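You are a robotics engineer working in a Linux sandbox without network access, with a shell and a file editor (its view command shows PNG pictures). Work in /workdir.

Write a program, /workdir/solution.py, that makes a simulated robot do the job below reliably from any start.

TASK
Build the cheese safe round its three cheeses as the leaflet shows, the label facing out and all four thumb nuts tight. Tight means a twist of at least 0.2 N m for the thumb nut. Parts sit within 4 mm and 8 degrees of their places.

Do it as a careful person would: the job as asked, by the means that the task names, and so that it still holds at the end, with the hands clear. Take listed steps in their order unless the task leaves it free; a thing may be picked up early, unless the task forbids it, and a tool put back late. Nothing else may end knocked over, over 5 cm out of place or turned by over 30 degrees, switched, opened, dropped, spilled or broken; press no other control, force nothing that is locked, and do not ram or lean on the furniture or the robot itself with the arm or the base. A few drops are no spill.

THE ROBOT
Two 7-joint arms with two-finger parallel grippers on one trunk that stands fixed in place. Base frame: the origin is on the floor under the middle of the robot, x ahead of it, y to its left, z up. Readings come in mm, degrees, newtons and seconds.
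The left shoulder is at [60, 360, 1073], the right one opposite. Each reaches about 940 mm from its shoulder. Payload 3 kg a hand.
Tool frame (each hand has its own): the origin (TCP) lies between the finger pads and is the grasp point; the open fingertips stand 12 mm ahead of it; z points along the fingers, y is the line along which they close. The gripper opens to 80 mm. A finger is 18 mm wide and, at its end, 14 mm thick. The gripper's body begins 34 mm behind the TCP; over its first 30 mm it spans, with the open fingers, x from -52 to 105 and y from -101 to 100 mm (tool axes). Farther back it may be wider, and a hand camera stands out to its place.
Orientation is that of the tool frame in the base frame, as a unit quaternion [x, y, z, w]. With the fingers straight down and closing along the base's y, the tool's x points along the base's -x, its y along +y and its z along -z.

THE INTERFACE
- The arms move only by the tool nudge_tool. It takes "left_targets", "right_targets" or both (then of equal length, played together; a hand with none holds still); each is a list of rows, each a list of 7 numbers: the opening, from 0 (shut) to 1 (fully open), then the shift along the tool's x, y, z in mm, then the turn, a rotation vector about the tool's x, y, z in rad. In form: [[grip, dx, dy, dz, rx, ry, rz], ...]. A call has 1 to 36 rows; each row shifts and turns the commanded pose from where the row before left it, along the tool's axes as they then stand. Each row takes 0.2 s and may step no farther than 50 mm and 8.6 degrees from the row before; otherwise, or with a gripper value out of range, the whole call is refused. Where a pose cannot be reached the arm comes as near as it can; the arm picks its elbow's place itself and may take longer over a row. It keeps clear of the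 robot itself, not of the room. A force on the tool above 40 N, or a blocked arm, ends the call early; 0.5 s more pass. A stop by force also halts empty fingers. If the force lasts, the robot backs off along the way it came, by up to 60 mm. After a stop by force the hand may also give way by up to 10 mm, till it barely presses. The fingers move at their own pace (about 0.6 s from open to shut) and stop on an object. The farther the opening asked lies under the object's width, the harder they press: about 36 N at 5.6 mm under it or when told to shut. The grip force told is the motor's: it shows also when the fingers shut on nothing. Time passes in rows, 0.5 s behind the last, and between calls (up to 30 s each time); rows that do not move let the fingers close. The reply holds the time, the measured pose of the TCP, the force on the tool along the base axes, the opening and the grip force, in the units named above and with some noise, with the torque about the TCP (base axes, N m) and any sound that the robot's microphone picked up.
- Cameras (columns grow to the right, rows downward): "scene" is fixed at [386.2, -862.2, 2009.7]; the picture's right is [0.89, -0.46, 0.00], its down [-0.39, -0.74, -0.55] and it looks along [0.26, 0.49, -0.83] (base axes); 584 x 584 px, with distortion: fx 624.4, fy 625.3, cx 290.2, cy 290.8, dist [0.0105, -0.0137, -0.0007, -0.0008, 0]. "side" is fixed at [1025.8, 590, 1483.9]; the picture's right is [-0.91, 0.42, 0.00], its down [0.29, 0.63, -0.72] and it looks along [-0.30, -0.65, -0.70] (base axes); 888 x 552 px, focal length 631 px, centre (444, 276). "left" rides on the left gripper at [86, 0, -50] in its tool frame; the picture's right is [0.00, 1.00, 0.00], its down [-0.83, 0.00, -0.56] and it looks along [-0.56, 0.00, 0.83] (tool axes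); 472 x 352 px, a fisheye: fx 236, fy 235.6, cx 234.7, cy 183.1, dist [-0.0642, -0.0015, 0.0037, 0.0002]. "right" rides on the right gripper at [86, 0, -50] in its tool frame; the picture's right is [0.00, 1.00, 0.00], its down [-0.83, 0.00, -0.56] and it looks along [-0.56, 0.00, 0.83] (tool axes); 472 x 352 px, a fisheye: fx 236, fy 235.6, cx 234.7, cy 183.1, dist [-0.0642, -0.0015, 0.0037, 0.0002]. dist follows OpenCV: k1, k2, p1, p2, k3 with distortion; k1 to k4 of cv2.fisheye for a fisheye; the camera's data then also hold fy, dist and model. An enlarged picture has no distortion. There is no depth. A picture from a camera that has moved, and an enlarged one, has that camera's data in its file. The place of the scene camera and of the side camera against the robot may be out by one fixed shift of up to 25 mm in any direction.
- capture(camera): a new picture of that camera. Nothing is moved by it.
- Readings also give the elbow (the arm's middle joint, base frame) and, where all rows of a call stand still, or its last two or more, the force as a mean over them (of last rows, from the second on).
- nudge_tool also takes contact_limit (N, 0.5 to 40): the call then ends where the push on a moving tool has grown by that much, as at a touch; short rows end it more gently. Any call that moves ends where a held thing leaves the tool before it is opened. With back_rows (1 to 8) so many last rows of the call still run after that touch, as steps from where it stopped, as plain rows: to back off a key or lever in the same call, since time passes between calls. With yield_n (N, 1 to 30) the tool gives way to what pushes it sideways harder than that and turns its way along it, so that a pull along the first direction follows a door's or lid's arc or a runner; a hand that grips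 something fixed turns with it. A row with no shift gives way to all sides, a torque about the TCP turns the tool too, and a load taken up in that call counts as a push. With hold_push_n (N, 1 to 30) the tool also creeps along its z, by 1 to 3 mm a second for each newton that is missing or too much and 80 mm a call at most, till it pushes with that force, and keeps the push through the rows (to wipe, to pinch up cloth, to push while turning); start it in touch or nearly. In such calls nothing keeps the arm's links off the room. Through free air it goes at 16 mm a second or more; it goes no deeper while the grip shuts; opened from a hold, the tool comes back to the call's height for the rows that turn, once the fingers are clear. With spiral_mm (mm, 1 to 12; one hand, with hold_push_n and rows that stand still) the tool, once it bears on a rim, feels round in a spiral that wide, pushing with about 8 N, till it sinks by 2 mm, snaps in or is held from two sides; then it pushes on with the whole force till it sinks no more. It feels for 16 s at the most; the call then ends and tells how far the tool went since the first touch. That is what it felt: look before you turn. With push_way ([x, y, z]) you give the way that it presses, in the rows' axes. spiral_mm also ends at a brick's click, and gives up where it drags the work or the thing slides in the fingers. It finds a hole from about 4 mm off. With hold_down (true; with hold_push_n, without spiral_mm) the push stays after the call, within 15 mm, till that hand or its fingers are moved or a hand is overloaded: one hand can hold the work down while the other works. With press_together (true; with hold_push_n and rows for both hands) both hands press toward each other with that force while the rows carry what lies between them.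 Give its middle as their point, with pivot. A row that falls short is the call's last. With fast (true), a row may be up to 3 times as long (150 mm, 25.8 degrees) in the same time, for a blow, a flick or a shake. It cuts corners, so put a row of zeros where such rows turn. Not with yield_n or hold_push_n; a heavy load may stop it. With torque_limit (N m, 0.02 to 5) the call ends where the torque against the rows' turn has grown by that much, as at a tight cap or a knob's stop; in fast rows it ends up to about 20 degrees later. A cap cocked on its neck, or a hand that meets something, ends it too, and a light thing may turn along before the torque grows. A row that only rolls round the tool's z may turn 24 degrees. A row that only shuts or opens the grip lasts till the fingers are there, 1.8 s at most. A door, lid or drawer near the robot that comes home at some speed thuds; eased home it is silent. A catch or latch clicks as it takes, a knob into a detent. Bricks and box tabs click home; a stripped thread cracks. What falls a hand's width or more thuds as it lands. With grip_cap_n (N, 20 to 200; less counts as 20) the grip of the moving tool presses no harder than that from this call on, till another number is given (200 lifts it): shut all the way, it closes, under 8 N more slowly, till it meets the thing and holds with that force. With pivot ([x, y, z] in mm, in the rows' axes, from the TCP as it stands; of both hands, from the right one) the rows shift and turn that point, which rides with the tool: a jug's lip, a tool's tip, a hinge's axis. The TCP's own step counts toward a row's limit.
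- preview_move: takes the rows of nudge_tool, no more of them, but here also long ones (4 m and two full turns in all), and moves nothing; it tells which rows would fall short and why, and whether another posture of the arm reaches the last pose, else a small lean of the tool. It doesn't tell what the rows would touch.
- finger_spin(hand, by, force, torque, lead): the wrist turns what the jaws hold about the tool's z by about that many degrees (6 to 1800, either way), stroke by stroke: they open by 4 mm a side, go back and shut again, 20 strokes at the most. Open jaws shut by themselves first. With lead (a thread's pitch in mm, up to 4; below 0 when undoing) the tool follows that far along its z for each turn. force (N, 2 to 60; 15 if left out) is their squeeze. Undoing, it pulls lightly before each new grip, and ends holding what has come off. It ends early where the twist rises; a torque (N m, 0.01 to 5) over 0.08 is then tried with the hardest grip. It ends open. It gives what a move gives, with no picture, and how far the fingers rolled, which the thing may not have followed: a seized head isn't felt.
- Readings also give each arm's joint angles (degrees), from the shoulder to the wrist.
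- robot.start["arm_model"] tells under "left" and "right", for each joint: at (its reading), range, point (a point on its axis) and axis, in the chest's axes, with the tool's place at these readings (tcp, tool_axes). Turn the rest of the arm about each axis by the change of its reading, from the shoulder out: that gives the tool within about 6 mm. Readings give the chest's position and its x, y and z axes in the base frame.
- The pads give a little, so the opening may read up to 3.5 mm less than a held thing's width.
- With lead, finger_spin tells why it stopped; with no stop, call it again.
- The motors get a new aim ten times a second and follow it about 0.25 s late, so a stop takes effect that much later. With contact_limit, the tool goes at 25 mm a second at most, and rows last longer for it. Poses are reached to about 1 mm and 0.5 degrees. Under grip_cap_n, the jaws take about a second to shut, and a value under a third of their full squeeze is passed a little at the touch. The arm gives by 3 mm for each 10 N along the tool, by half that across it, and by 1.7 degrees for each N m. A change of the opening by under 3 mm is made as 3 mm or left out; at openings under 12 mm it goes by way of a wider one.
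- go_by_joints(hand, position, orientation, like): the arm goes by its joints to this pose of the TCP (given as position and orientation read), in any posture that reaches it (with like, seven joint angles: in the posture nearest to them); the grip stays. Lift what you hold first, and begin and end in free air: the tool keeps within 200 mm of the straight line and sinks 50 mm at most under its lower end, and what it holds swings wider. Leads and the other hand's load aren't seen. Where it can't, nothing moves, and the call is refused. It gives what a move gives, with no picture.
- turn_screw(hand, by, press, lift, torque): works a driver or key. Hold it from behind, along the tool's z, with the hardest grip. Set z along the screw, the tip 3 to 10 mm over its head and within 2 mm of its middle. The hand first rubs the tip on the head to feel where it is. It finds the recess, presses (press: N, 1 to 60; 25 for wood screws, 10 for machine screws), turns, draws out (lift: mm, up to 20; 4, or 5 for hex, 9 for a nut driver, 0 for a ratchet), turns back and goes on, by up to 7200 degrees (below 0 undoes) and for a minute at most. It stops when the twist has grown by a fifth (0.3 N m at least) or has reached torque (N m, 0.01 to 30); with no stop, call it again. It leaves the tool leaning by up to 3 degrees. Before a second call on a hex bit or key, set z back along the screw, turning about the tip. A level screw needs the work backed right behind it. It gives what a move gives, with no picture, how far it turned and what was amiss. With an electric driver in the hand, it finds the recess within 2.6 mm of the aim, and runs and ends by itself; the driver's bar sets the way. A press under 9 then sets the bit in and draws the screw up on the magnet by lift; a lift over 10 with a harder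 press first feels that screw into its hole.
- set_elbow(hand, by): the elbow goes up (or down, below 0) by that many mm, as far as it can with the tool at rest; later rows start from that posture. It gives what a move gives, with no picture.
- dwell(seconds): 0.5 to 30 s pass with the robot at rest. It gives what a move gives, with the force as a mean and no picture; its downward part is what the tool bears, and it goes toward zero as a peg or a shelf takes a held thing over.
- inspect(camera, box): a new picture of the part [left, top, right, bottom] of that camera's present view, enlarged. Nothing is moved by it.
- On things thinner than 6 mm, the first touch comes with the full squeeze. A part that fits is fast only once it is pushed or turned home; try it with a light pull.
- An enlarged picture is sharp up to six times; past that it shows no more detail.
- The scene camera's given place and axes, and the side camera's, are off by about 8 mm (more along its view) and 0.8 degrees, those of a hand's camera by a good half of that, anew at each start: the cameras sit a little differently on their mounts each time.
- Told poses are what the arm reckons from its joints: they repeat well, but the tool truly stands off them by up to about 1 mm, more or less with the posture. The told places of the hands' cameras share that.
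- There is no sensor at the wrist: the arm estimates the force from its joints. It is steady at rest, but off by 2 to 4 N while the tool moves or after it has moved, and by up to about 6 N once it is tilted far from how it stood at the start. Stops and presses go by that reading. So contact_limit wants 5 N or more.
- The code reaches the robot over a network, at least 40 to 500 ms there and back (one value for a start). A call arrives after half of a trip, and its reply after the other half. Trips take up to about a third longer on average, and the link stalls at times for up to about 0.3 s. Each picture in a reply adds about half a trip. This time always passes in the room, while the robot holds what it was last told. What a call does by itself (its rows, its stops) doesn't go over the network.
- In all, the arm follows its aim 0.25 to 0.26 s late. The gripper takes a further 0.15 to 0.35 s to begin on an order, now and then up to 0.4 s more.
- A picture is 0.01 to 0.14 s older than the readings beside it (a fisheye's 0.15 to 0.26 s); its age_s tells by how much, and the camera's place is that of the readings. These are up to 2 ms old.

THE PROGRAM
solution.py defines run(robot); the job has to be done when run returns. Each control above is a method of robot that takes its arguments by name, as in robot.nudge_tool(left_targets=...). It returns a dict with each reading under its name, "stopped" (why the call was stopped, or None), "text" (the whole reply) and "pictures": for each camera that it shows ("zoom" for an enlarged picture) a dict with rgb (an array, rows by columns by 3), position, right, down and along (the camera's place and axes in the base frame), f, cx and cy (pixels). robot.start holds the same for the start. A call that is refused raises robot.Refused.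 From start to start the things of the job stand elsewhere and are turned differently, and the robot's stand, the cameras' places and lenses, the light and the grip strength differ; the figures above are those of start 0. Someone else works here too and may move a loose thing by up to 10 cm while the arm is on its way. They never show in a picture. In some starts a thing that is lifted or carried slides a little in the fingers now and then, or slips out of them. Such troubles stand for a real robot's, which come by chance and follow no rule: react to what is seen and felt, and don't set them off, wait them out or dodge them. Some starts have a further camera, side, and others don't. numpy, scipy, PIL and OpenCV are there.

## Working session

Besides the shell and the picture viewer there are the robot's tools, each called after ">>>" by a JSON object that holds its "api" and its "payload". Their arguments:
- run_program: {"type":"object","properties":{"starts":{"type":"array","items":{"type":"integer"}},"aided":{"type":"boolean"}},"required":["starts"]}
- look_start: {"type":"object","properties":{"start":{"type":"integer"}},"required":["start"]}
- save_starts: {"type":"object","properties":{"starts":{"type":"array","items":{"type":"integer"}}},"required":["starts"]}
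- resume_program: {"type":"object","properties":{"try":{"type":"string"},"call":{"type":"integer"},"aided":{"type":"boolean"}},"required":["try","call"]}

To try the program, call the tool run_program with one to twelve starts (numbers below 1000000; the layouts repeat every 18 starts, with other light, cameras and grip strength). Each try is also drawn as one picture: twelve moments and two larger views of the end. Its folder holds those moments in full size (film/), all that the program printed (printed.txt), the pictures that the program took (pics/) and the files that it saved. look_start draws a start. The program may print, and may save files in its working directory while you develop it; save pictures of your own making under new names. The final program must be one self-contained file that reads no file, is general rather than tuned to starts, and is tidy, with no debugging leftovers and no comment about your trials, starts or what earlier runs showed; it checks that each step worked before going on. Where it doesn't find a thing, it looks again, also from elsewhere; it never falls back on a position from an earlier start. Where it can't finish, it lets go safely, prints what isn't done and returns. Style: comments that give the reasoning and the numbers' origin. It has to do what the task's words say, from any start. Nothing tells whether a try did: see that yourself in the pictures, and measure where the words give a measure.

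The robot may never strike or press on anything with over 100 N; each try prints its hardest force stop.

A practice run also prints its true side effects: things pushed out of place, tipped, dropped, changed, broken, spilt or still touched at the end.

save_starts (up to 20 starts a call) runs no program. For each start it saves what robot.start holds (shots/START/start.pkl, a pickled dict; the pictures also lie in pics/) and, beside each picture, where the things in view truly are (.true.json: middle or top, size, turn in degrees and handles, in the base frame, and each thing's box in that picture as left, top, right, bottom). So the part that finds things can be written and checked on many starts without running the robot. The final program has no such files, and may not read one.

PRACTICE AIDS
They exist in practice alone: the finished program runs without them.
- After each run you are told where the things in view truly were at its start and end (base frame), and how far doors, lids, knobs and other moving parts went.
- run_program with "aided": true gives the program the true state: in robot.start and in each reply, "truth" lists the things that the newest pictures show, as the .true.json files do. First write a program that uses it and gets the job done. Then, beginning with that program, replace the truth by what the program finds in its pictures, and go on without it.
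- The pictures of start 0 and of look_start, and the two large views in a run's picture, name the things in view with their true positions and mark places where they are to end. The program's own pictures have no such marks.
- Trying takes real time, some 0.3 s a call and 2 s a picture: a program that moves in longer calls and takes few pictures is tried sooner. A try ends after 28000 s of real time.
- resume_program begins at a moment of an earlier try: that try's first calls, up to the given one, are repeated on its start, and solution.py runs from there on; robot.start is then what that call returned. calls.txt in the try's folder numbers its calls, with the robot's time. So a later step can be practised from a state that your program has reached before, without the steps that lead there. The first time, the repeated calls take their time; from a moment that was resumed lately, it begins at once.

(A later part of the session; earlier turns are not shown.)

```bash
cd /workdir; sed -n 471,960p dev/builder.py
```

```text
        raise Failure(f"no {kind} came to hand")

    def bring_over(self, seat, height, see_hold=True, see_base=True):
        """Hold the part `height` mm over its seat, by pictures of how it sits in the fingers and of the base."""
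        arm = self.right
        for _ in range(3):
            before = self.tool_for(arm, self.base.pose @ seat, height)
            self.travel(arm, before)
            if see_hold:
                self.check_hold(arm)
            if see_base:
                self.check_base(arm)
            distance, angle = gap(before, self.tool_for(arm, self.base.pose @ seat, height))
            if distance < 3 and angle < 2:
                return

    def lower(self, goal):
        """Slide the held part down its guides. A stop may be no more than a rub, so it gets three tries."""
        arm = self.right
        for _ in range(3):
            if self.feel(arm, goal) < 2.5:
                return
            self.lift(arm, 3)
        raise Mishap(f"the {arm.held.kind} sticks on its way down")

    def ease_in(self, target, above, below, may_swing):
        """Lower the held part from `above` to `below` mm over the target. Where it lands on a rim
        instead, the hand feels that or the part swings in the fingers: try again a little to the side.
        Returns the target as it was met."""
        arm = self.right
        for sidestep in SIDESTEPS:
            aim = target @ shift(*sidestep)
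            self.move({arm: [self.tool_for(arm, aim, above)]}, settle=1)
            touched, hold = self.feel(arm, self.tool_for(arm, aim, below), 6.0, 1.5) > 4, arm.held.pose
            swung = may_swing and not touched and self.check_hold(arm, SWUNG) > 1.5
            arm.held.pose = hold
            if not touched and not swung:
                return aim
            self.lift(arm, above - below + 8 if may_swing else 3)
            if may_swing:
                self.check_hold(arm)
        raise Mishap(f"the {arm.held.kind} doesn't go in")

    def see_seated(self, part, seat, viewpoint):
        """See that the part has stayed in its seat; from a second side, if in doubt.
        Along the line of sight a picture is good to about 1.5 mm."""
        arm = self.right
        for pose in (viewpoint, raised(viewpoint, 110) @ turn("z", 50 * np.sign(arm.twist(viewpoint)))):
            if gap(arm.aim, pose)[0] > 1:
                self.travel(arm, arm.within_reach(pose))
            part.pose = self.base.pose @ seat
            seen = self.look(arm, part, sigma=STANDING_ROUND if part.shape.is_round else SEATED)
            distance, angle = gap(part.pose, self.base.pose @ seat)
            if seen and distance < 3.5 and angle < 5:
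                return
            if part.kind != "roof":     # which hides the base
                self.check_base(arm)
        raise Mishap(f"the {part.kind} doesn't sit right")

    def release(self, seat):
        arm, part = self.right, self.right.held
        self.let_go(arm)
        self.see_seated(part, seat, arm.aim)
        part.seat = seat

    # -- step 2: the rack

    def fit_rack(self):
        arm, rack = self.right, self.all_of("rack")[0]
        if arm.held and self.rack_seat(arm.grip, 8) is None:
            self.put_down(arm, rack.home)       # the base has been moved
        if not arm.held:
            self.fetch_base()
            rack.pose = nearest_turn(rack.pose, yaw_of(self.base.pose), 180)
        grips = [grip for grip in rack_grips() if self.rack_seat(grip, 15) is not None]
        for grip in grips:
            grip.drawback = abs(yaw_of(self.rack_seat(grip, 15))) / 10     # it is turned round only if need be
        self.fetch("rack", grips)
        seat = self.rack_seat(arm.grip, 8)
        self.bring_over(seat, ROD_TOP)
        self.move({arm: [self.tool_for(arm, self.base.pose @ seat, 19)]}, step=25, settle=1)
        self.check_hold(arm)
        self.check_base(arm)
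        self.ease_in(self.base.pose @ seat, 9, -1, may_swing=True)
        self.release(seat)

    def slide_to_work(self):
        arm, rack = self.right, self.all_of("rack")[0]

        def spare_reach(carried):
            return np.min([arm.spare_reach(carried((*rod, ROD_TOP + POST_HEIGHT))) for rod in RODS], 0)

        def goal_cost(carried, yaws):
            spare = spare_reach(carried)
            return np.where(spare > 25, 4 * np.abs(wrap(yaws + 90)) + 3 * np.maximum(80 - spare, 0), np.inf)

        grip = self.take(arm, rack, rack_grips())
        if not grip:
            self.drag(self.base, reach_goal(arm, rack_grips()))
            raise Mishap("the rack's bar was out of reach")
        self.leave(arm)
        self.follow(rack)
        self.slide_base(Grip(rack.seat @ grip.pose, grip.width, grip.depth), goal_cost)
        self.let_go(arm)
        self.lift(arm, 100)
        self.check_base(arm)
        if spare_reach(partial(apply, self.base.pose)) < 15:
            raise Mishap("the base hasn't come along")

    # -- step 3: the cheeses

    def set_cheese(self, kind):
        """Each keeps the turn that it had on the slate, as far as the rods leave the hand room for that."""
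        arm = self.right
        self.fetch(kind, cheese_grips(kind))
        cloud = self.cloud()

        def cost(seat):
            tool = self.tool_for(arm, self.base.pose @ seat)
            cramped = clearance(tool, arm.grip.opening, cloud) < 1.5 or not arm.reaches(tool)
            return abs(yaw_of(seat)) + 1000 * cramped

        seat = min((placed(CHEESES[kind], 0, FLOOR + SLAT_TOP, yaw) for yaw in range(-180, 180, 15)), key=cost)
        self.bring_over(seat, 20)
        self.move({arm: [self.tool_for(arm, self.base.pose @ seat, 5)]})
        self.feel(arm, self.tool_for(arm, self.base.pose @ seat, -0.5), 6.0, 1.5)
        self.release(seat)

    def check_cheeses(self):
        """Look at those that have been set; one that has been pushed loses its seat and is set again."""
        arm = self.right
        for cheese in self.all_of(*CHEESES):
            if cheese.seat is not None:
                seat, cheese.seat = cheese.seat, None
                self.see_seated(cheese, seat, self.lookout(arm, self.base.pose @ tool_pose(seat[0, 3], 0, 110, 0)))
                cheese.seat = seat
            elif cheese.home is not None:
                self.set_cheese(cheese.kind)

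    # -- step 4: the posts

    def set_post(self, rod):
        arm, seat, mouth = self.right, placed(*rod, FLOOR, POST_YAWS[rod]), ROD_TOP - FLOOR
        self.fetch("post", [grip for grip in post_grips() if abs(arm.twist(self.base.pose @ seat @ grip.pose)) < 135])
        self.travel(arm, self.against_table(arm, self.tool_for(arm, self.base.pose @ seat, mouth + 28)))
        self.check_hold(arm)
        self.bring_over(seat, mouth + 14, see_hold=False)
        target = self.ease_in(self.base.pose @ seat, mouth + 3, mouth - 6, may_swing=False)
        self.lower(self.tool_for(arm, target, 12))
        self.stir_in(self.base.pose @ seat)
        self.release(seat)

    def stir_in(self, target):
        """The socket has less play than the rod, so the post often lands on its rim, 6 mm high. Lightly
        pressed, and swung round its top by a degree, its foot goes round the rod until it drops in."""
        arm = self.right
        for press in (0.6, 1.0, 0.3, 1.4, 0.6, 1.0):
            if self.feel(arm, self.tool_for(arm, target, -1.5), 6.0, 1.5) < 4:
                return
            pressed = self.tool_for(arm, target, self.pose_of(arm.held)[2, 3] - target[2, 3] - press)
            swings = [turn("z", way) @ turn("y", 1.0) @ turn("z", -way) for way in range(0, 540, 45)]
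            self.move({arm: [pressed @ swing for swing in swings] + [pressed]})
        raise Mishap("the post doesn't go into its socket")

    # -- steps 5 and 6: the panels

    def hand_over_pose(self, yaw):
        """The left hand's, with the panel turned like this and low over the barest place that both arms reach."""
        left, panel, cloud = self.left, self.left.held, self.cloud()
        room = room_map(cloud, ROOM)
        tools = [self.tool_for(left, placed(*spot, TABLE + 10, yaw)) for spot in lattice((680, -160), (780, -40), 20)]
        tools.sort(key=lambda tool: -room(apply(tool @ panel.pose, panel.shape.skin)).min())
        for height, tool in product(range(0, 200, 5), tools):
            tool = raised(tool, height)
            if (left.reaches(tool, 25) and not left.misses_at(raised(tool, 20)) and clearance(tool, left.grip.opening, cloud, panel) > 8
                    and clearance(tool @ shift(z=-left.grip.hover), left.grip.opening, cloud) > 12):
                return tool
        raise Failure("there is no room to hand the panel over")

    def hand_over(self, panel):
        """The left hand holds the panel out, far end to the right, just over the table;
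        the right one looks at its face and at its end, and takes it by the top rail."""
        left, right = self.left, self.right
        end = -np.sign(left.grip.pose[0, 3])
        grip = rail_grip(panel, end)
        pose = self.hand_over_pose(-90 * end)
        if left.aim[2, 1] > 0.7:
            self.travel(left, tool_pose(*FROM_LEVEL))
        self.travel(left, raised(pose, 20))
        if self.feel(left, pose, step=4.0):     # it has sagged
            self.lift(left, 6)
        self.leave(left)
        try:
            above = panel.pose @ grip.pose @ shift(z=-grip.hover)
            views = []
            for pose in (above @ shift(65, 25, -30) @ turn("z", 65), above):
                self.travel(right, pose, grip.opening, make_room=False)
                views.append(self.enlarged(right, apply(panel.pose, panel.shape.skin), 10))
            if fit(views, {panel: HELD_OUT}, self.in_room(), 16, FROM_AFAR)[panel] < 0.4:
                raise Mishap(f"the {panel.kind} can't be made out in the left hand")
            if panel.kind == "labelled panel":
                self.label_side = label_side(views[0], panel)
            self.reach_round(right, panel, grip)
            self.close_on(right, panel, grip)
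        except Mishap:
            panel.pose, panel.hand, left.held = inverse(left.pose) @ panel.pose, left.name, panel
            raise
        self.let_go(left)

    def take_panel(self, panel):
        """Returns whether a hand has a grip on it. Only the left one comes in level, with its y up and as for edge_goal."""
        def is_handy(arm, grip):
            tool = panel.pose @ grip.pose
            return tool[2, 2] < -0.4 or (arm is self.left and tool[2, 1] > 0.7
                                         and 80 < yaw_of(tool) < 135 and -60 < tool[1, 3] < 190)

        on_base = self.on_base(panel)
        choices = [(self.right, [rail_grip(panel, -1), rail_grip(panel, 1)]), (self.left, corner_grips(panel))]
        for arm, grips in choices + [(arm, handy(arm, panel, panel_makeshifts(panel))) for arm, _ in choices]:
            grips = [grip for grip in grips if is_handy(arm, grip)]
            grip = self.best_grip(arm, panel, grips)
            if grip is None:
                continue
            if arm is self.right or grip.is_makeshift:
                self.take_posture(arm)
            elif (panel.pose @ grip.pose)[2, 1] > 0.7:
                self.travel(arm, arm.rest)
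                self.take_posture(arm, slack=10)
                self.travel(arm, self.lookout(arm, tool_pose(*TO_LEVEL)))
            else:
                self.take_posture(arm, ELBOW_RIGHT, slack=5)
            if self.take(arm, panel, grips):
                panel.shape = SHAPES[panel.kind]
                self.feel(arm, arm.within_reach(raised(arm.aim, 160 if on_base else 32)), limit=10.0)
                return True
        return False

    def fetch_panel(self, kind):
        """Into the right hand: from the stand by way of the left one, or from wherever it has ended up."""
        panel = min(self.loose(kind), key=lambda part: (part.home is None, np.linalg.norm(part.place - self.left.shoulder)))
        for _ in range(10):
            for arm in self.arms:
                if arm.held and (arm.held is not panel or arm.grip.is_makeshift):
                    self.put_down(arm, self.free_spot(arm))
            if self.left.held:
                self.hand_over(panel)
            if self.right.held:
                return panel
            if not self.take_panel(panel):
                if not panel.has_fallen:
                    break
                self.drag(panel, edge_goal(panel, self.surroundings(panel)[1]))
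        raise Failure(f"the {kind} can't be taken where it is")

    def check_panel_hold(self):
        """Across the pads by its edges, between them by its end face. Returns that face as it looks now."""
        arm, panel = self.right, self.right.held
        view, before = self.view_of_held(arm), panel.pose
        fit([view], {panel: ACROSS_PADS}, reach=4)
        panel.pose = EndFace(view, panel).measured_pose()
        if panel.pose is None or fit([view], {panel: ACROSS_PADS}, reach=0)[panel] < 0.45:
            panel.pose = before
            raise Mishap(f"the {panel.kind} doesn't sit in the fingers as it did")
        sink, swing = gap(panel.pose @ arm.grip.pose, np.eye(4))
        if sink > 6 or swing > 3.5:     # held like that, it swings farther at every rub
            raise Mishap(f"the {panel.kind} hangs askew in the fingers")
        return EndFace(view, panel)

    def wall(self, rods, seen=False):
        """A frame at the floor of the first rod's groove, level with the posts' tops, with x towards
        the other groove; on request from pictures, as each post has 1 mm of play on its rod."""
        arm = self.right
        tops = [Part("post top", self.base.pose @ placed(*rod, EAVES, POST_YAWS[rod])) for rod in rods]
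        for top in tops if seen else ():
            expected, view = top.pose, self.enlarged(arm, apply(top.pose, top.shape.skin), 8)
            if not view or fit([view], {top: IN_SOCKET}, [self.base, arm.held], 4)[top] < 0.7 or gap(expected, top.pose)[0] > 5:
                raise Mishap("a post's top can't be made out")
        near, far = (top.place + GROOVE * max(top.pose[:3, :2].T, key=lambda axis: axis @ (other.place - top.place))
                     for top, other in (tops, tops[::-1]))
        return placed(*near[:2], self.base.place[2] + EAVES, np.degrees(np.arctan2(*(far - near)[1::-1])))

    def tool_at_wall(self, wall, along, depth, rise=0.0, near=0.0, far=0.0):
        """Where the tool has to be for the held panel's lower corner on the camera's side to be `along` from
        its groove's floor and `depth` deep, the far corner `rise` higher, and the two `near` and `far` aside."""
        panel = self.right.held
        half, end = panel.shape.high[0], np.sign(panel.pose[0, 0])
        lie = turn("z", np.degrees((far - near) / (2 * half))) @ turn("y", -np.degrees(rise / (2 * half)))
        return wall @ shift(along, near, -depth) @ lie @ inverse(panel.pose @ placed(end * half, 0, 0, 90 + 90 * end))

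    def enter_grooves(self, rods, aside):
        """Returns the wall's frame and the sidesteps with which both corners went in."""
        arm, misses = self.right, [0, 0]
        while max(misses) < len(GROOVE_STEPS):
            # Right over its slot the panel would hide one of the posts, and the other would hide its foot.
            self.travel(arm, self.tool_at_wall(self.wall(rods), 1, -36, 0, aside, aside))
            face = self.check_panel_hold()
            self.check_base(arm)
            wall, sidesteps = self.wall(rods, seen=True), [GROOVE_STEPS[count] for count in misses]
            along, _, rise = ENTRY[0][1][0]
            self.move({arm: [self.tool_at_wall(wall, along, depth, rise, *sidesteps) for depth in (-36, -4)]}, settle=1)
            for corner, poses in ENTRY:
                # A corner that lands on a post swings the panel by 2 degrees or more; a rub, by a third of that.
                if any(self.feel(arm, self.tool_at_wall(wall, *pose, *sidesteps), 6.0, 1.5) > 1.5 for pose in poses) \
                        or EndFace(self.view_of_held(arm), arm.held).moved_since(face) > 0.5:
                    misses[corner] += 1
                    break
            else:
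                return wall, sidesteps
            self.feel(arm, raised(arm.aim, 50), limit=12.0)
        raise Mishap(f"the {arm.held.kind} doesn't find its grooves")

    def set_panel(self, kind, rods):
        arm, panel = self.right, self.fetch_panel(kind)
        middle = apply(self.base.pose, (*np.mean(rods, 0), DECK))
        outward = (middle - self.base.place) * (1, 1, 0)

        def drawback(rods):
            tool = self.tool_at_wall(self.wall(rods), 0, 0)
            label_inside = kind == "labelled panel" and self.label_side * (tool @ panel.pose)[:3, 1] @ outward < 0
            return abs(arm.twist(tool)) + 1000 * label_inside

        rods = min((rods, rods[::-1]), key=drawback)
        # The panel is measured beside its slot: outside, against the table, where the arm allows that.
        aside = 45 * np.sign(self.wall(rods)[:3, 1] @ outward)
        if not arm.is_at_ease(self.tool_at_wall(self.wall(rods), 1, -36, 0, aside, aside)):
            aside = -aside
        try:
            wall, sidesteps = self.enter_grooves(rods, aside)
            self.lower(self.tool_at_wall(wall, 0.8, EAVES - DECK - 4, 0, *sidesteps))
            if self.feel(arm, self.tool_at_wall(wall, 0.8, EAVES - DECK + 1, 0, *sidesteps), 6.0, 1.5) > 3.5:
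                raise Mishap(f"the {kind} doesn't reach the base")
        except Mishap:
            arm.grip.is_makeshift = True    # it may not sit as it seems to: it is stood on the table and taken anew
            raise
        yaw = yaw_of(inverse(self.base.pose) @ self.pose_of(panel))
        seat = placed(*np.mean(rods, 0), DECK, 90 * round(yaw / 90))
        self.let_go(arm)
        heading = np.degrees(np.arctan2(outward[1], outward[0]))
        faces = [tool_pose(*middle[:2], TABLE + ROD_TOP + 40, heading + turned) for turned in (0, 30, -30, 50, -50)]
        self.see_seated(panel, seat, next(pose for pose in faces if abs(arm.twist(pose)) < 125))
        if kind == "labelled panel":
            self.label_side = label_side(self.enlarged(arm, apply(panel.pose, panel.shape.skin)), panel)
            if self.label_side * panel.pose[:3, 1] @ outward < 0:
                raise Mishap("the label faces inward")
        panel.seat = seat

    # -- step 7: the roof

    def set_roof(self):
        arm, seat, mouth = self.right, shift(z=EAVES), ROD_TOP - EAVES
        if arm.held or self.on_base(self.all_of("roof")[0]):
            self.put_down(arm, self.fetch("roof", roof_grips()).home)
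        # The held roof hides everything, so the rods are looked at first, from where the hand will be.
        self.travel(arm, self.base.pose @ tool_pose(0, 0, ROD_TOP + 90, 0), 80)
        self.check_base(arm)
        self.fetch("roof", roof_grips())
        seat = min((seat, seat @ turn("z", 180)),
                   key=lambda seat: abs(arm.twist(self.tool_for(arm, self.base.pose @ seat))))
        self.bring_over(seat, mouth + 14, see_base=False)
        target = self.ease_in(self.base.pose @ seat, mouth + 4, mouth - 8, may_swing=True)
        self.lower(self.tool_for(arm, target, 4))
        if self.feel(arm, self.tool_for(arm, target, -1.5), 6.0, 1.5) > 4:
            raise Mishap("the roof doesn't reach the posts")
        self.release(seat)

    # -- step 8: the nuts

    def is_on_rod(self, nut, rod):
        x, y, z = apply(inverse(self.base.pose), self.pose_of(nut)[:3, 3])
        return np.hypot(x - rod[0], y - rod[1]) < 8 and EAVES < z < ROD_TOP - 3

    def find_rod(self, rod):
        """Its tip, from two sides at right angles; the wrist ends wound back for the first stroke."""
        arm, tip = self.right, Part("rod end", self.base.pose @ shift(*rod, ROD_TOP))
        views = []
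        for twist in (STROKE / 2 - 90, STROKE / 2):
            self.travel(arm, self.tool_for(arm, placed(*tip.place, arm.easy_yaw(tip.place) + twist), 22))
            views.append(self.enlarged(arm, apply(tip.pose, tip.shape.skin), 10))
        if fit(views, {tip: STANDING_ROUND}, reach=5)[tip] < 0.5:
            raise Mishap("the rod's tip can't be made out")
        return placed(*tip.place, arm.easy_yaw(tip.place) + STROKE / 2)

    def start_nut(self, rod):
        """A nut slides 6 mm onto its rod before the thread takes. Set on the tip up to 2 mm off, it
        centres itself when it is turned under a light push."""
        arm = self.right
        for _ in range(3):
            nut = self.fetch("nut", nut_grips())
            place = apply(self.base.pose, (*rod, ROD_TOP))
            self.bring_over(placed(*rod, ROD_TOP, arm.easy_yaw(place) + STROKE / 2 - 90 - yaw_of(self.base.pose)), 22)
            if abs(nut.place[2] - NUT_HOLD) < 2:
                break
            # It has slid, and may hang askew: it is set on the roof, between the rod and the handle, and taken anew.
            spot = apply(self.base.pose, (0.55 * rod[0], 0.8 * rod[1], EAVES + ROOF))
            self.put_down(arm, placed(*spot, yaw_of(self.pose_of(nut))))
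        else:
            raise Mishap("the nut keeps sliding in the fingers")
        tip = self.find_rod(rod)
        self.move({arm: [self.tool_for(arm, tip, 3)]}, settle=1)
        for way in (1, -1, 1):
            self.feel(arm, raised(arm.aim, tip[2, 3] - 7 - (arm.aim @ nut.pose)[2, 3]), 6.0, 1.2)
            if self.pose_of(nut)[2, 3] < tip[2, 3] - 3.5:
                return nut
            self.play({arm: arm.rows([raised(arm.aim, -1.5)], 1.0) + arm.roll(way * STROKE)})
        raise Mishap("the nut doesn't go onto its rod")

    def stroke(self, nut, shut, degrees=STROKE, step=23.9):
        """Wind the wrist back with open fingers if need be, shut them, and turn the nut, following it down its
        thread. Once it is home the pads slip, at a twist that goes with their squeeze and can't harm the thread."""
        arm, rows = self.right, []
        if arm.twist(arm.aim) - degrees < -STROKE / 2 - 5:
            arm.opening = 33.0
            upright = tool_pose(*arm.aim[:2, 3], nut.place[2] + NUT_HOLD, yaw_of(arm.aim))
            rows = arm.still(1) + arm.rows([upright], 5.0) + arm.roll(arm.twist(arm.aim) - STROKE / 2)
        arm.opening = shut
        if self.play({arm: rows + arm.still(1)}, grip_cap_n=32) or not arm.pinches(arm.grip):
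            raise Mishap("the nut isn't between the fingers")
        lead = min(PITCH * degrees / 360, nut.place[2] - self.base.place[2] - EAVES - ROOF)
        stopped = self.play({arm: arm.rows([raised(arm.aim, -lead)], 1.0) + arm.roll(degrees, step) + arm.still(2)})
        nut.pose = shift(*arm.pose[:2, 3], nut.place[2] - lead)
        if stopped:
            raise Mishap(stopped)

    def felt_twist(self, nut):
        """The twist that the nut holds against a short turn, less the reading with open fingers. Friction in
        the wrist's joints hides a changing part of it, so the best of several tries counts."""
        arm, best = self.right, 0.0
        for _ in range(8):
            self.stroke(nut, 0.0, 6, 2)
            held = arm.moment[2]
            self.set_opening(arm, 33.0)
            best = max(best, held - arm.moment[2])
            if best >= TIGHT:
                break
        return best

    def set_nut(self, rod):
        arm = self.right
        nut = next((nut for nut in self.loose("nut") if self.is_on_rod(nut, rod)), None)
        if nut is None or not (arm.held or self.take(arm, nut, nut_grips())):
            nut = self.start_nut(rod)
        self.leave(arm)
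        # Six turns, or eight strokes, bring it onto the roof. They are made with the lightest grip, the last with a firm one.
        twist = 0.0
        for light_strokes in (8, 2, 2):
            if twist < TIGHT:
                for _ in range(light_strokes):
                    self.stroke(nut, 22.0)
                self.stroke(nut, 0.0, step=12)
                twist = max(twist, self.felt_twist(nut))
        if twist < TIGHT / 2:   # a free nut reads a quarter at most
            raise Mishap("the nut doesn't come tight")
        if twist < TIGHT:
            print(f"A nut has come to its stop, but only {twist:.2f} N m of its twist could be felt.")
        self.let_go(arm)
        self.check_base(arm)
        seat = shift(*rod, EAVES + ROOF)
        self.see_seated(nut, seat, arm.aim)
        nut.seat = seat


def run(robot):
    builder = Builder(robot)
    steps = builder.steps()
    for number, (name, step) in enumerate(steps):
        try:
            builder.carry_out(step)
        except Exception as error:      # whatever it was, nothing may stay in the hands
            print(f"Giving up at '{name}': {error}. Not done: {', '.join(name for name, _ in steps[number:])}.")
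            break
    else:
        print("The cheese safe is built.")
    builder.stand_down()
```

```bash
cd /workdir; cat dev/finder.py
```

```text
# ----------------------------------------------------------------------------
# Finding parts whose places are not known
# ----------------------------------------------------------------------------

# Tone and its spread for each material, measured against the table's tone in
# the same camera, which cancels that camera's colour cast and brightness.
COLOURS = {
    "table": ((0.0, 0.0, 0.0), (0.07, 0.07, 0.9)),
    "wood": ((0.35, -0.19, -0.03), (0.07, 0.1, 0.4)),
    "pale wood": ((0.27, -0.07, 0.36), (0.08, 0.09, 0.4)),
    "cream": ((0.14, 0.11, 0.47), (0.08, 0.08, 0.35)),
    "blue": ((-0.15, 0.31, 0.0), (0.13, 0.15, 0.5)),
    "brass": ((0.32, -0.85, 0.0), (0.2, 0.4, 0.9)),
    "white": ((0.12, 0.19, 0.62), (0.09, 0.1, 0.3)),
    "grey": ((0.11, 0.21, -0.05), (0.07, 0.08, 0.3)),
    "orange": ((0.45, -0.36, 0.26), (0.09, 0.11, 0.3)),
    "dark": ((0.11, 0.24, -0.6), (0.08, 0.1, 0.35)),
}


def tone(rgb):
    """Red against green, blue against green, and green, as logarithms."""
    red, green, blue = np.moveaxis(np.log(rgb + 4), -1, 0)
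    return np.stack([red - green, blue - green, green], -1)


def learn_table_tone(view):
    """The table's tone is the commonest one where the table lies in the picture."""
    seen = apply(inverse(view.eye()), lattice((*TABLE_AREA[0], TABLE), (*TABLE_AREA[1], TABLE), 12))
    tones = tone(view.colours(to_pixels(view.lens, seen[view.shows(seen)])[None])[0])
    alike = np.linalg.norm(tones[:, None, :2] - tones[None, ::10, :2], axis=2) < 0.04
    view.camera.table_tone = np.median(tones[alike[:, alike.sum(0).argmax()]], 0)


def likeness(view, rgb, colour):
    middle, width = COLOURS[colour]
    # In a bright picture the colour's red may lie beyond what the sensor can show.
    red, blue, green = view.camera.table_tone + middle
    expected = tone(np.minimum(np.exp(green + np.array([red, 0, blue])) - 4, 245))
    return np.exp(-0.5 * (((tone(rgb) - expected) / width) ** 2).sum(-1))


class Overhead:
    """All views laid onto one level plane. What lies in that plane agrees
    between them; what lies above or below it smears."""

    def __init__(self, views, height, low, high, pitch, colour):
        xs, ys = np.arange(low[0], high[0], pitch), np.arange(low[1], high[1], pitch)
        self.grid = np.stack(np.meshgrid(xs, ys, height, indexing="ij"), -1)[:, :, 0]
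        size = self.grid.shape[:2]
        total, self.colour, self.edges = np.full(size, 1e-9), np.zeros(size), np.zeros((8, *size))
        for view in views:
            seen = apply(inverse(view.eye()), self.grid.reshape(-1, 3))
            pixels = to_pixels(view.lens, seen).reshape(*size, 2)
            distance = np.linalg.norm(seen, axis=1).reshape(size)
            # Near and steep views count most.
            weight = view.usable(pixels) * (seen[:, 2].reshape(size) > 5) * (view.eye()[2, 3] - height) / distance ** 4
            weight *= view.lens["f"] * 1e6
            if weight.max() <= 0:
                continue
            rgb = view.colours(pixels)
            shades = cv2.GaussianBlur(np.log(rgb + 15), (0, 0), 0.7)
            by_x, by_y = np.gradient(shades, axis=(0, 1))
            for k, angle in enumerate(np.arange(8) * np.pi / 8):
                across = np.linalg.norm(by_x * np.cos(angle) + by_y * np.sin(angle), axis=2)
                along = np.linalg.norm(by_y * np.cos(angle) - by_x * np.sin(angle), axis=2)
                strength = np.maximum(across - along, 0)
                self.edges[k] += weight * cv2.dilate(strength / (strength + 0.06), np.ones((2, 2)))
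            self.colour += weight * np.sqrt(likeness(view, rgb, colour))
            total += weight
        self.colour, self.edges = (self.colour / total) ** 2, self.edges / total


def top_face(shape, attitude):
    """Height, inner points, rim points and rim headings of the face that a part shows from above."""
    height = shape.top + attitude[2, 3] if tilt_of(attitude) < 1 else apply(attitude, shape.hull)[:, 2].max()
    if shape.is_round:
        headings = np.arange(24) * np.pi / 12
        rim = shape.high[0] * np.column_stack([np.cos(headings), np.sin(headings)])
        return height, np.vstack([0.7 * rim, 0.35 * rim[::2]]), rim, headings
    points, directions = shape.seen_from(1000 * attitude[2, :3])
    points, directions = apply(attitude, points), directions @ attitude[:3, :3].T
    inner = apply(attitude, skin_of(grown(shape.boxes, -2.0), spacing=4.0))
    inner = inner[np.abs(inner[:, 2] + 2 - height) < 0.5, :2]
    inner = inner[np.linalg.norm(inner, axis=1) >= shape.bore]
    level = np.flatnonzero((np.abs(points[:, 2] - height) < 0.5) & (np.abs(directions[:, 2]) < 0.1))
    level = level[::1 + len(level) // 120]
    headings = np.arctan2(directions[level, 1], directions[level, 0]) + np.pi / 2
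    return height, inner[np.linspace(0, len(inner) - 1, 41).astype(int)], points[level, :2], headings


def candidates(views, shape, low, high, count, attitude=np.eye(4)):
    """Likely poses within an area, with their scores, best first: the part's colour inside
    its top face, edges along that face's rim, and other colours round it and in its bore."""
    height, inner, rim, headings = top_face(shape, attitude)
    half = np.abs(rim).max(0)
    radius, pitch = np.linalg.norm(half), 3.0 if half.min() > 30 else 2.0
    ring = along_edges(rectangle(*(half + 7), 0), half.sum() / 8)[0][:, :2]
    border = int((radius + 12) / pitch) + 1
    plane = Overhead(views, TABLE + height, np.subtract(low, border * pitch), np.add(high, border * pitch),
                     pitch, shape.colour)
    width = plane.colour.shape[1]
    colour, edges = plane.colour.ravel(), plane.edges.reshape(8, -1)
    core = 2 * int(half.min() / pitch) + 1
    cells = np.argwhere(cv2.blur(plane.colour, (core, core))[border:-border, border:-border] > 0.15) + border
    cells = cells @ (width, 1)
    yaws = [0.0] if shape.is_round else np.arange(0, shape.period, min(np.degrees(2 * pitch / radius), 10))
    hollow = 1 - colour[cells] if shape.bore else 1.0

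    def at(points, yaw, among):
        return among[:, None] + np.rint(points @ turn("z", yaw)[:2, :2].T / pitch).astype(int) @ (width, 1)

    scores = np.zeros((len(yaws), len(cells)))
    for row, yaw in zip(scores, yaws):
        filled = hollow * colour[at(inner, yaw, cells)].mean(1) * (1 - 0.8 * colour[at(ring, yaw, cells)].mean(1))
        best = np.argsort(-filled)[:1500]
        bins = np.rint((headings + np.radians(yaw)) * 8 / np.pi).astype(int) % 8
        row[best] = filled[best] * edges[bins, at(rim, yaw, cells[best])].mean(1) ** 2
    found, places = [], plane.grid.reshape(-1, 3)[cells, :2]
    while len(found) < count and scores.size and scores.max() > 0.003:
        row, column = np.unravel_index(scores.argmax(), scores.shape)
        pose = placed(*places[column], TABLE, yaws[row])
        found.append((pose @ attitude, scores[row, column]))
        scores[:, (np.abs((places - places[column]) @ pose[:2, :2]) < 0.8 * half + 8).all(1)] = 0
    return found


class Stencil:
    """Scores poses of a panel by its colour alone: that has to show along the middle of its frame,
    and neither on the gauze nor outside. This finds it from farther off than its edges do."""

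    def __init__(self, shape, views):
        rings = [along_edges(rectangle(shape.high[0] - x, PANEL_HEIGHT / 2 - z, 0), 16)[0]
                 for x, z in ((10, 7), (27, 21), (-7, -7))]
        self.points = np.vstack(rings)[:, [0, 2, 1]] + shape.middle
        self.weights = np.concatenate([np.full(len(ring), weight / len(ring))
                                       for ring, weight in zip(rings, (1, -0.5, -0.5))])
        self.maps = {view: cv2.GaussianBlur(np.sqrt(likeness(view, view.rgb, shape.colour)), (0, 0), 1.5)
                     * view.usable(np.indices(view.rgb.shape[1::-1]).T) for view in views}

    def shades(self, points):
        """For each view, how much of the colour it shows at the points."""
        shades = []
        for view, image in self.maps.items():
            pixels = np.rint(to_pixels(view.lens, apply(inverse(view.eye()), points.reshape(-1, 3)))).astype(int)
            shades.append(image[tuple(pixels[:, ::-1].clip(0, np.array(image.shape) - 1).T)])
        return np.reshape(shades, (-1, *points.shape[:-1]))

    def refined(self, pose):
        """Climb to the best pose nearby, by ever smaller random steps (mm and degrees). Returns it and its score."""
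        middle, random = frame(self.points.mean(0)), np.random.default_rng(0)
        for size in (7, 6, 5, 4, 3, 2.5, 2, 1.5, 1, 1):
            steps = np.vstack([np.zeros(6), random.normal(size=(300, 6)) * spread(*[size] * 6)])
            turns = Rotation.from_rotvec(steps[:, 3:]).as_matrix()
            points = apply(pose @ middle, (self.points - middle[:3, 3]) @ turns.swapaxes(1, 2) + steps[:, None, :3])
            scores = np.sort(self.shades(points) @ self.weights, 0)[-3:].mean(0)    # of the three best views
            pose = pose @ middle @ from_step(steps[np.argsort(scores)[-8:]].mean(0)) @ inverse(middle)
        return pose, scores.max()


def panel_places(shape, views, area, others):
    """Likely poses of a panel at any lean, with their scores. The room over the area is cut into cubes of 6 mm,
    each as solid as three views agree on the panel's colour there, and the stencil is tried all over it."""
    stencil, pitch, border = Stencil(shape, views), 6, 20
    low = np.r_[np.subtract(area[0], border * pitch), TABLE - 2 * pitch]
    size = np.r_[np.subtract(area[1], area[0]) // pitch + 2 * border, 42].astype(int)
    cubes = low + pitch * np.moveaxis(np.indices(size), 0, -1)
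    solid = np.sort(stencil.shades(cubes), 0)[-3:].mean(0) ** 2
    for other in others:
        solid[tuple(np.rint((apply(other.pose, other.shape.skin) - low) / pitch).astype(int).clip(0, size - 1).T)] = 0
    solid, cubes, strides = solid.ravel(), cubes.reshape(-1, 3), (size[1] * size[2], size[2], 1)
    feet = np.arange(solid.size).reshape(size)[border:-border, border:-border, 2:9:2].ravel()     # up to 36 mm high
    found, places = [], []
    for lean, yaw in product(range(0, 91, 15), range(0, 360, 10)):
        attitude = shape.resting(turn("z", yaw) @ turn("x", lean))
        offsets = np.rint(apply(attitude, stencil.points) / pitch).astype(int) @ strides
        some = feet[np.argpartition(-solid[feet[:, None] + offsets[stencil.weights > 0][::3]].sum(1), 100)[:100]]
        scores = solid[some[:, None] + offsets] @ stencil.weights
        found += [(frame(cubes[some[i]]) @ attitude, scores[i]) for i in np.argsort(-scores)[:5]]
    for pose, _ in sorted(found, key=lambda pair: -pair[1]):
        if len(places) < 6 and all(np.linalg.norm(apply(pose - other, shape.middle)) > 25 for other in places):
            places.append(pose)
    return [stencil.refined(pose) for pose in places]


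def nearest_turn(pose, yaw, period):
    """The same placing of a part that repeats every `period` degrees, turned as near to `yaw` as it can be."""
    return pose @ turn("z", period * round(wrap(yaw - yaw_of(pose)) / period))


def sighting(view, part):
    """The edges of a board in the view of a camera that may sit far off its told place."""
    best, best_support = None, 0.72
    # A camera that sits higher or lower sees the board smaller or larger.
    for lift in (0, -6, 6, -12, 12, -18, 18):
        for pose, _ in candidates([view], part.shape, part.place[:2] - 50, part.place[:2] + 50, 1, shift(z=lift)):
            seen = Part(part.kind, nearest_turn(pose, yaw_of(part.pose), 180))
            found = fit([view], {seen: UNBOUND}, reach=6, widths=FROM_AFAR)[seen]
            if found > best_support:
                best, best_support = traces_of([view], [seen], [], 0.6)[0], found
                best.part = part
        if best_support > 0.86:
            break
    return best


def calibrate(traces):
    """Find how the cameras sit on the hands from sightings of the base and the
    roof. Returns the sightings that agree with each other."""
    traces = list(traces)
    while traces:
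        priors = {t.part: (t.part.pose, STANDING) for t in traces}
        for window in (300, 30, 3):
            for trace in traces:
                trace.window = window
            solve(traces, priors, calibrate=True)
        worst = max(traces, key=lambda t: np.linalg.norm(t.view.error[:3, 3]))
        if np.linalg.norm(worst.view.error[:3, 3]) < 1.0:    # the arm itself errs by up to 1 mm
            break
        traces.remove(worst)
    return traces


def best_views(part, views, count=3):
    """The views that show the part largest."""
    def size(view):
        seen = apply(view.seen_pose(part), part.shape.skin[::5])
        return (view.shows(seen) * view.lens["f"] ** 0.5 / np.linalg.norm(seen, axis=1) ** 2).sum()
    return sorted(views, key=size)[-count:]


def overlaps(part, others):
    """Does it take up room that others have? The box round a turned body has empty corners, 0.3 radii deep; the
    lie of a part that has toppled or is propped up is known to about 4 mm. The base is solid only under its recess."""
    shape = part.shape
    depth = 1 + 0.3 * shape.high[0] if shape.is_round else 4.0 if tilt_of(part.pose) > 3 else 2.5
    spared = 6 if isinstance(shape, FlatPanel) else 0   # points where it leans on something
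    for other in others:
        for points, inset in (other.shape.skin, 0), (other.shape.core, 3):
            solid = points[points[:, 2] < FLOOR - 2] if other.kind == "base" else points
            distances = box_distances(apply(inverse(part.pose) @ other.pose, solid), shape.bulk)
            if other.kind != "stand" and (distances < inset - depth).sum() > spared:
                return True
    return False


def ground_at(place, others):
    """The height of the highest flat thing at a place."""
    heights = [TABLE]
    for other in others:
        spot = apply(inverse(other.pose), place)[:2]
        heights += [other.place[2] + (STAND_FLOOR if other.kind == "stand" else high[2])
                    for low, high in other.shape.boxes if ((low[:2] < spot) & (spot < high[:2])).all()]
    return max(heights)


def ways_to_rest(guess, others):
    """Poses in which a part may rest about there, level or propped up by something, each with its freedom.
    A loose fit finds edges more easily, so it comes with a margin by which it has to be better."""
    shape, yaw, ground = guess.shape, yaw_of(guess.pose), ground_at(guess.middle, others)
    if isinstance(shape, FlatPanel):    # its lean is roughly known
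        poses = [guess.pose, raised(guess.pose, TABLE - apply(guess.pose, shape.hull)[:, 2].min())]
        if tilt_of(guess.pose) < 15:
            poses.append(placed(*guess.middle[:2], TABLE, yaw))
        if tilt_of(guess.pose) > 60 and guess.kind == "short panel":    # it is easily mistaken by a quarter turn
            poses.append(guess.pose @ frame(shape.middle) @ turn("y", 90) @ frame(-shape.middle))
        return [(pose, LEANING, 0) for pose in poses]
    if shape.is_round:
        level = [np.eye(4), turn("x", 180)]
        propped = [np.eye(4)] + [turn("z", heading) @ turn("x", 100) for heading in range(0, 360, 30)]
    else:
        quarters = 4 if shape.bore else 1       # a post's grooves are easily mistaken
        level = [turn("z", 90 * quarter) @ turn("x", 90 * guess.has_fallen) for quarter in range(quarters)]
        propped = [turn(axis, degrees) @ lie for lie in level[:2] for axis in "xy" for degrees in (-20, -8, 8, 20)]
    # Over the base, a part may also have dropped into its seat or be caught on the rods.
    seats = TABLE + np.array([FLOOR, EAVES, ROD_TOP - 6, ROD_TOP]) if max(ground, guess.place[2]) > TABLE + 15 else []
    if guess.kind in PANELS:    # it can't stand on anything high
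        ground, seats = min(ground, TABLE + DECK), []
    return [(placed(*guess.middle[:2], height, yaw) @ shape.resting(attitude), sigma, margin)
            for attitudes, heights, sigma, margin in ((level, {TABLE, ground, *seats}, STANDING, 0),
                                                      (propped, {TABLE, ground}, PROPPED, 0.08))
            for attitude, height in product(attitudes, heights)]


def make_out(guess, views, others, cargo):
    """Fit a part in each way in which it may rest. Returns the best fit and its
    support. The cargo is what is built on the part and hides some of it."""
    shape, fits = guess.shape, []
    reach = 4 if isinstance(shape, FlatPanel) else 8 if shape.is_round else 14
    for pose, sigma, margin in ways_to_rest(guess, others):
        part = Part(guess.kind, pose, shape=shape)
        hiding = others + [Part(each.kind, pose @ each.seat) for each in cargo]
        support = fit(views, {part: sigma}, hiding, reach, FROM_AFAR)[part]
        if apply(part.pose, shape.hull)[:, 2].min() > TABLE - 6 and not overlaps(part, others):
            fits.append((part, support - margin))
    return max(fits, key=lambda found: found[1], default=(guess, 0.0))


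def likely_places(part, views, area, others, cargo):
    """Where a missing part may be, standing or toppled, likeliest first."""
    kind = part.kind
    ways = [(SHAPES[kind], np.eye(4))]
    if kind == "post":
        ways.append((TOPPLED[kind], TOPPLED[kind].resting(turn("x", 90))))
    heights = {0, 16, 16 * min(round((part.place[2] - TABLE) / 16), 10)}    # no higher than the rods
    found = [(Part(kind, pose, shape=shape), score) for (shape, attitude), height in product(ways, heights)
             for pose, score in candidates(views, shape, *area, 7, raised(attitude, height))]
    if kind in PANELS:          # these come first; other things score up to about 0.3
        found += [(Part(kind, pose, shape=TOPPLED[kind]), 1 + score)
                  for pose, score in panel_places(SHAPES[kind], views, area, others) if score > 0.3]
    if not part.has_fallen:     # right below, in its slot or seat, it hardly stands out
        found.append((Part(kind, placed(*part.place, yaw_of(part.pose))), 0.2))
    tried = [other for other in others if other.kind == kind]
    for guess, _ in sorted(found, key=lambda pair: -pair[1])[:24]:
        if not any(np.linalg.norm((guess.middle - other.middle)[:2]) < 10 and guess.shape is other.shape
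                   for other in tried):
            tried.append(guess)
            guess, support = make_out(guess, best_views(guess, views), others, cargo)
            if support > 0.4:
                yield guess


def bluntness(views, panel):
    """A panel's two lower corners are cut off by 3 mm: right in them, the colour isn't that of the wood farther in."""
    changes = []
    for view, end in product(views, (-1, 1)):
        pose = view.seen_pose(panel)
        face = 3 * np.sign(inverse(pose)[1, 3])
        pair = apply(pose, [(end * (panel.shape.high[0] - inward), face, inward) for inward in (0.8, 4)])
        if view.shows(pair).all():
            corner, wood = np.log(view.colours(to_pixels(view.lens, pair)[None])[0] + 15)
            changes.append(np.linalg.norm(corner - wood))
    return np.mean(changes or [0.5])


def oriented(found, last, views):
    """The outline doesn't tell a part's front, so it counts as having turned as little as can be since its
    last pose. A panel that lies has its foot at the blunter corners, a post at the end nearer to where that was."""
    if found.shape is SHAPES[found.kind] or found.kind in PANELS and tilt_of(found.pose) < 60:
        return nearest_turn(found.pose, yaw_of(last), found.shape.period)
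    ends = found.pose, found.pose @ shift(z=found.shape.high[2]) @ turn("y", 180)
    if found.kind in PANELS:
        return max(ends, key=lambda end: bluntness(views, Part(found.kind, end)))
    return min(ends, key=lambda end: gap(end, last)[0])
```

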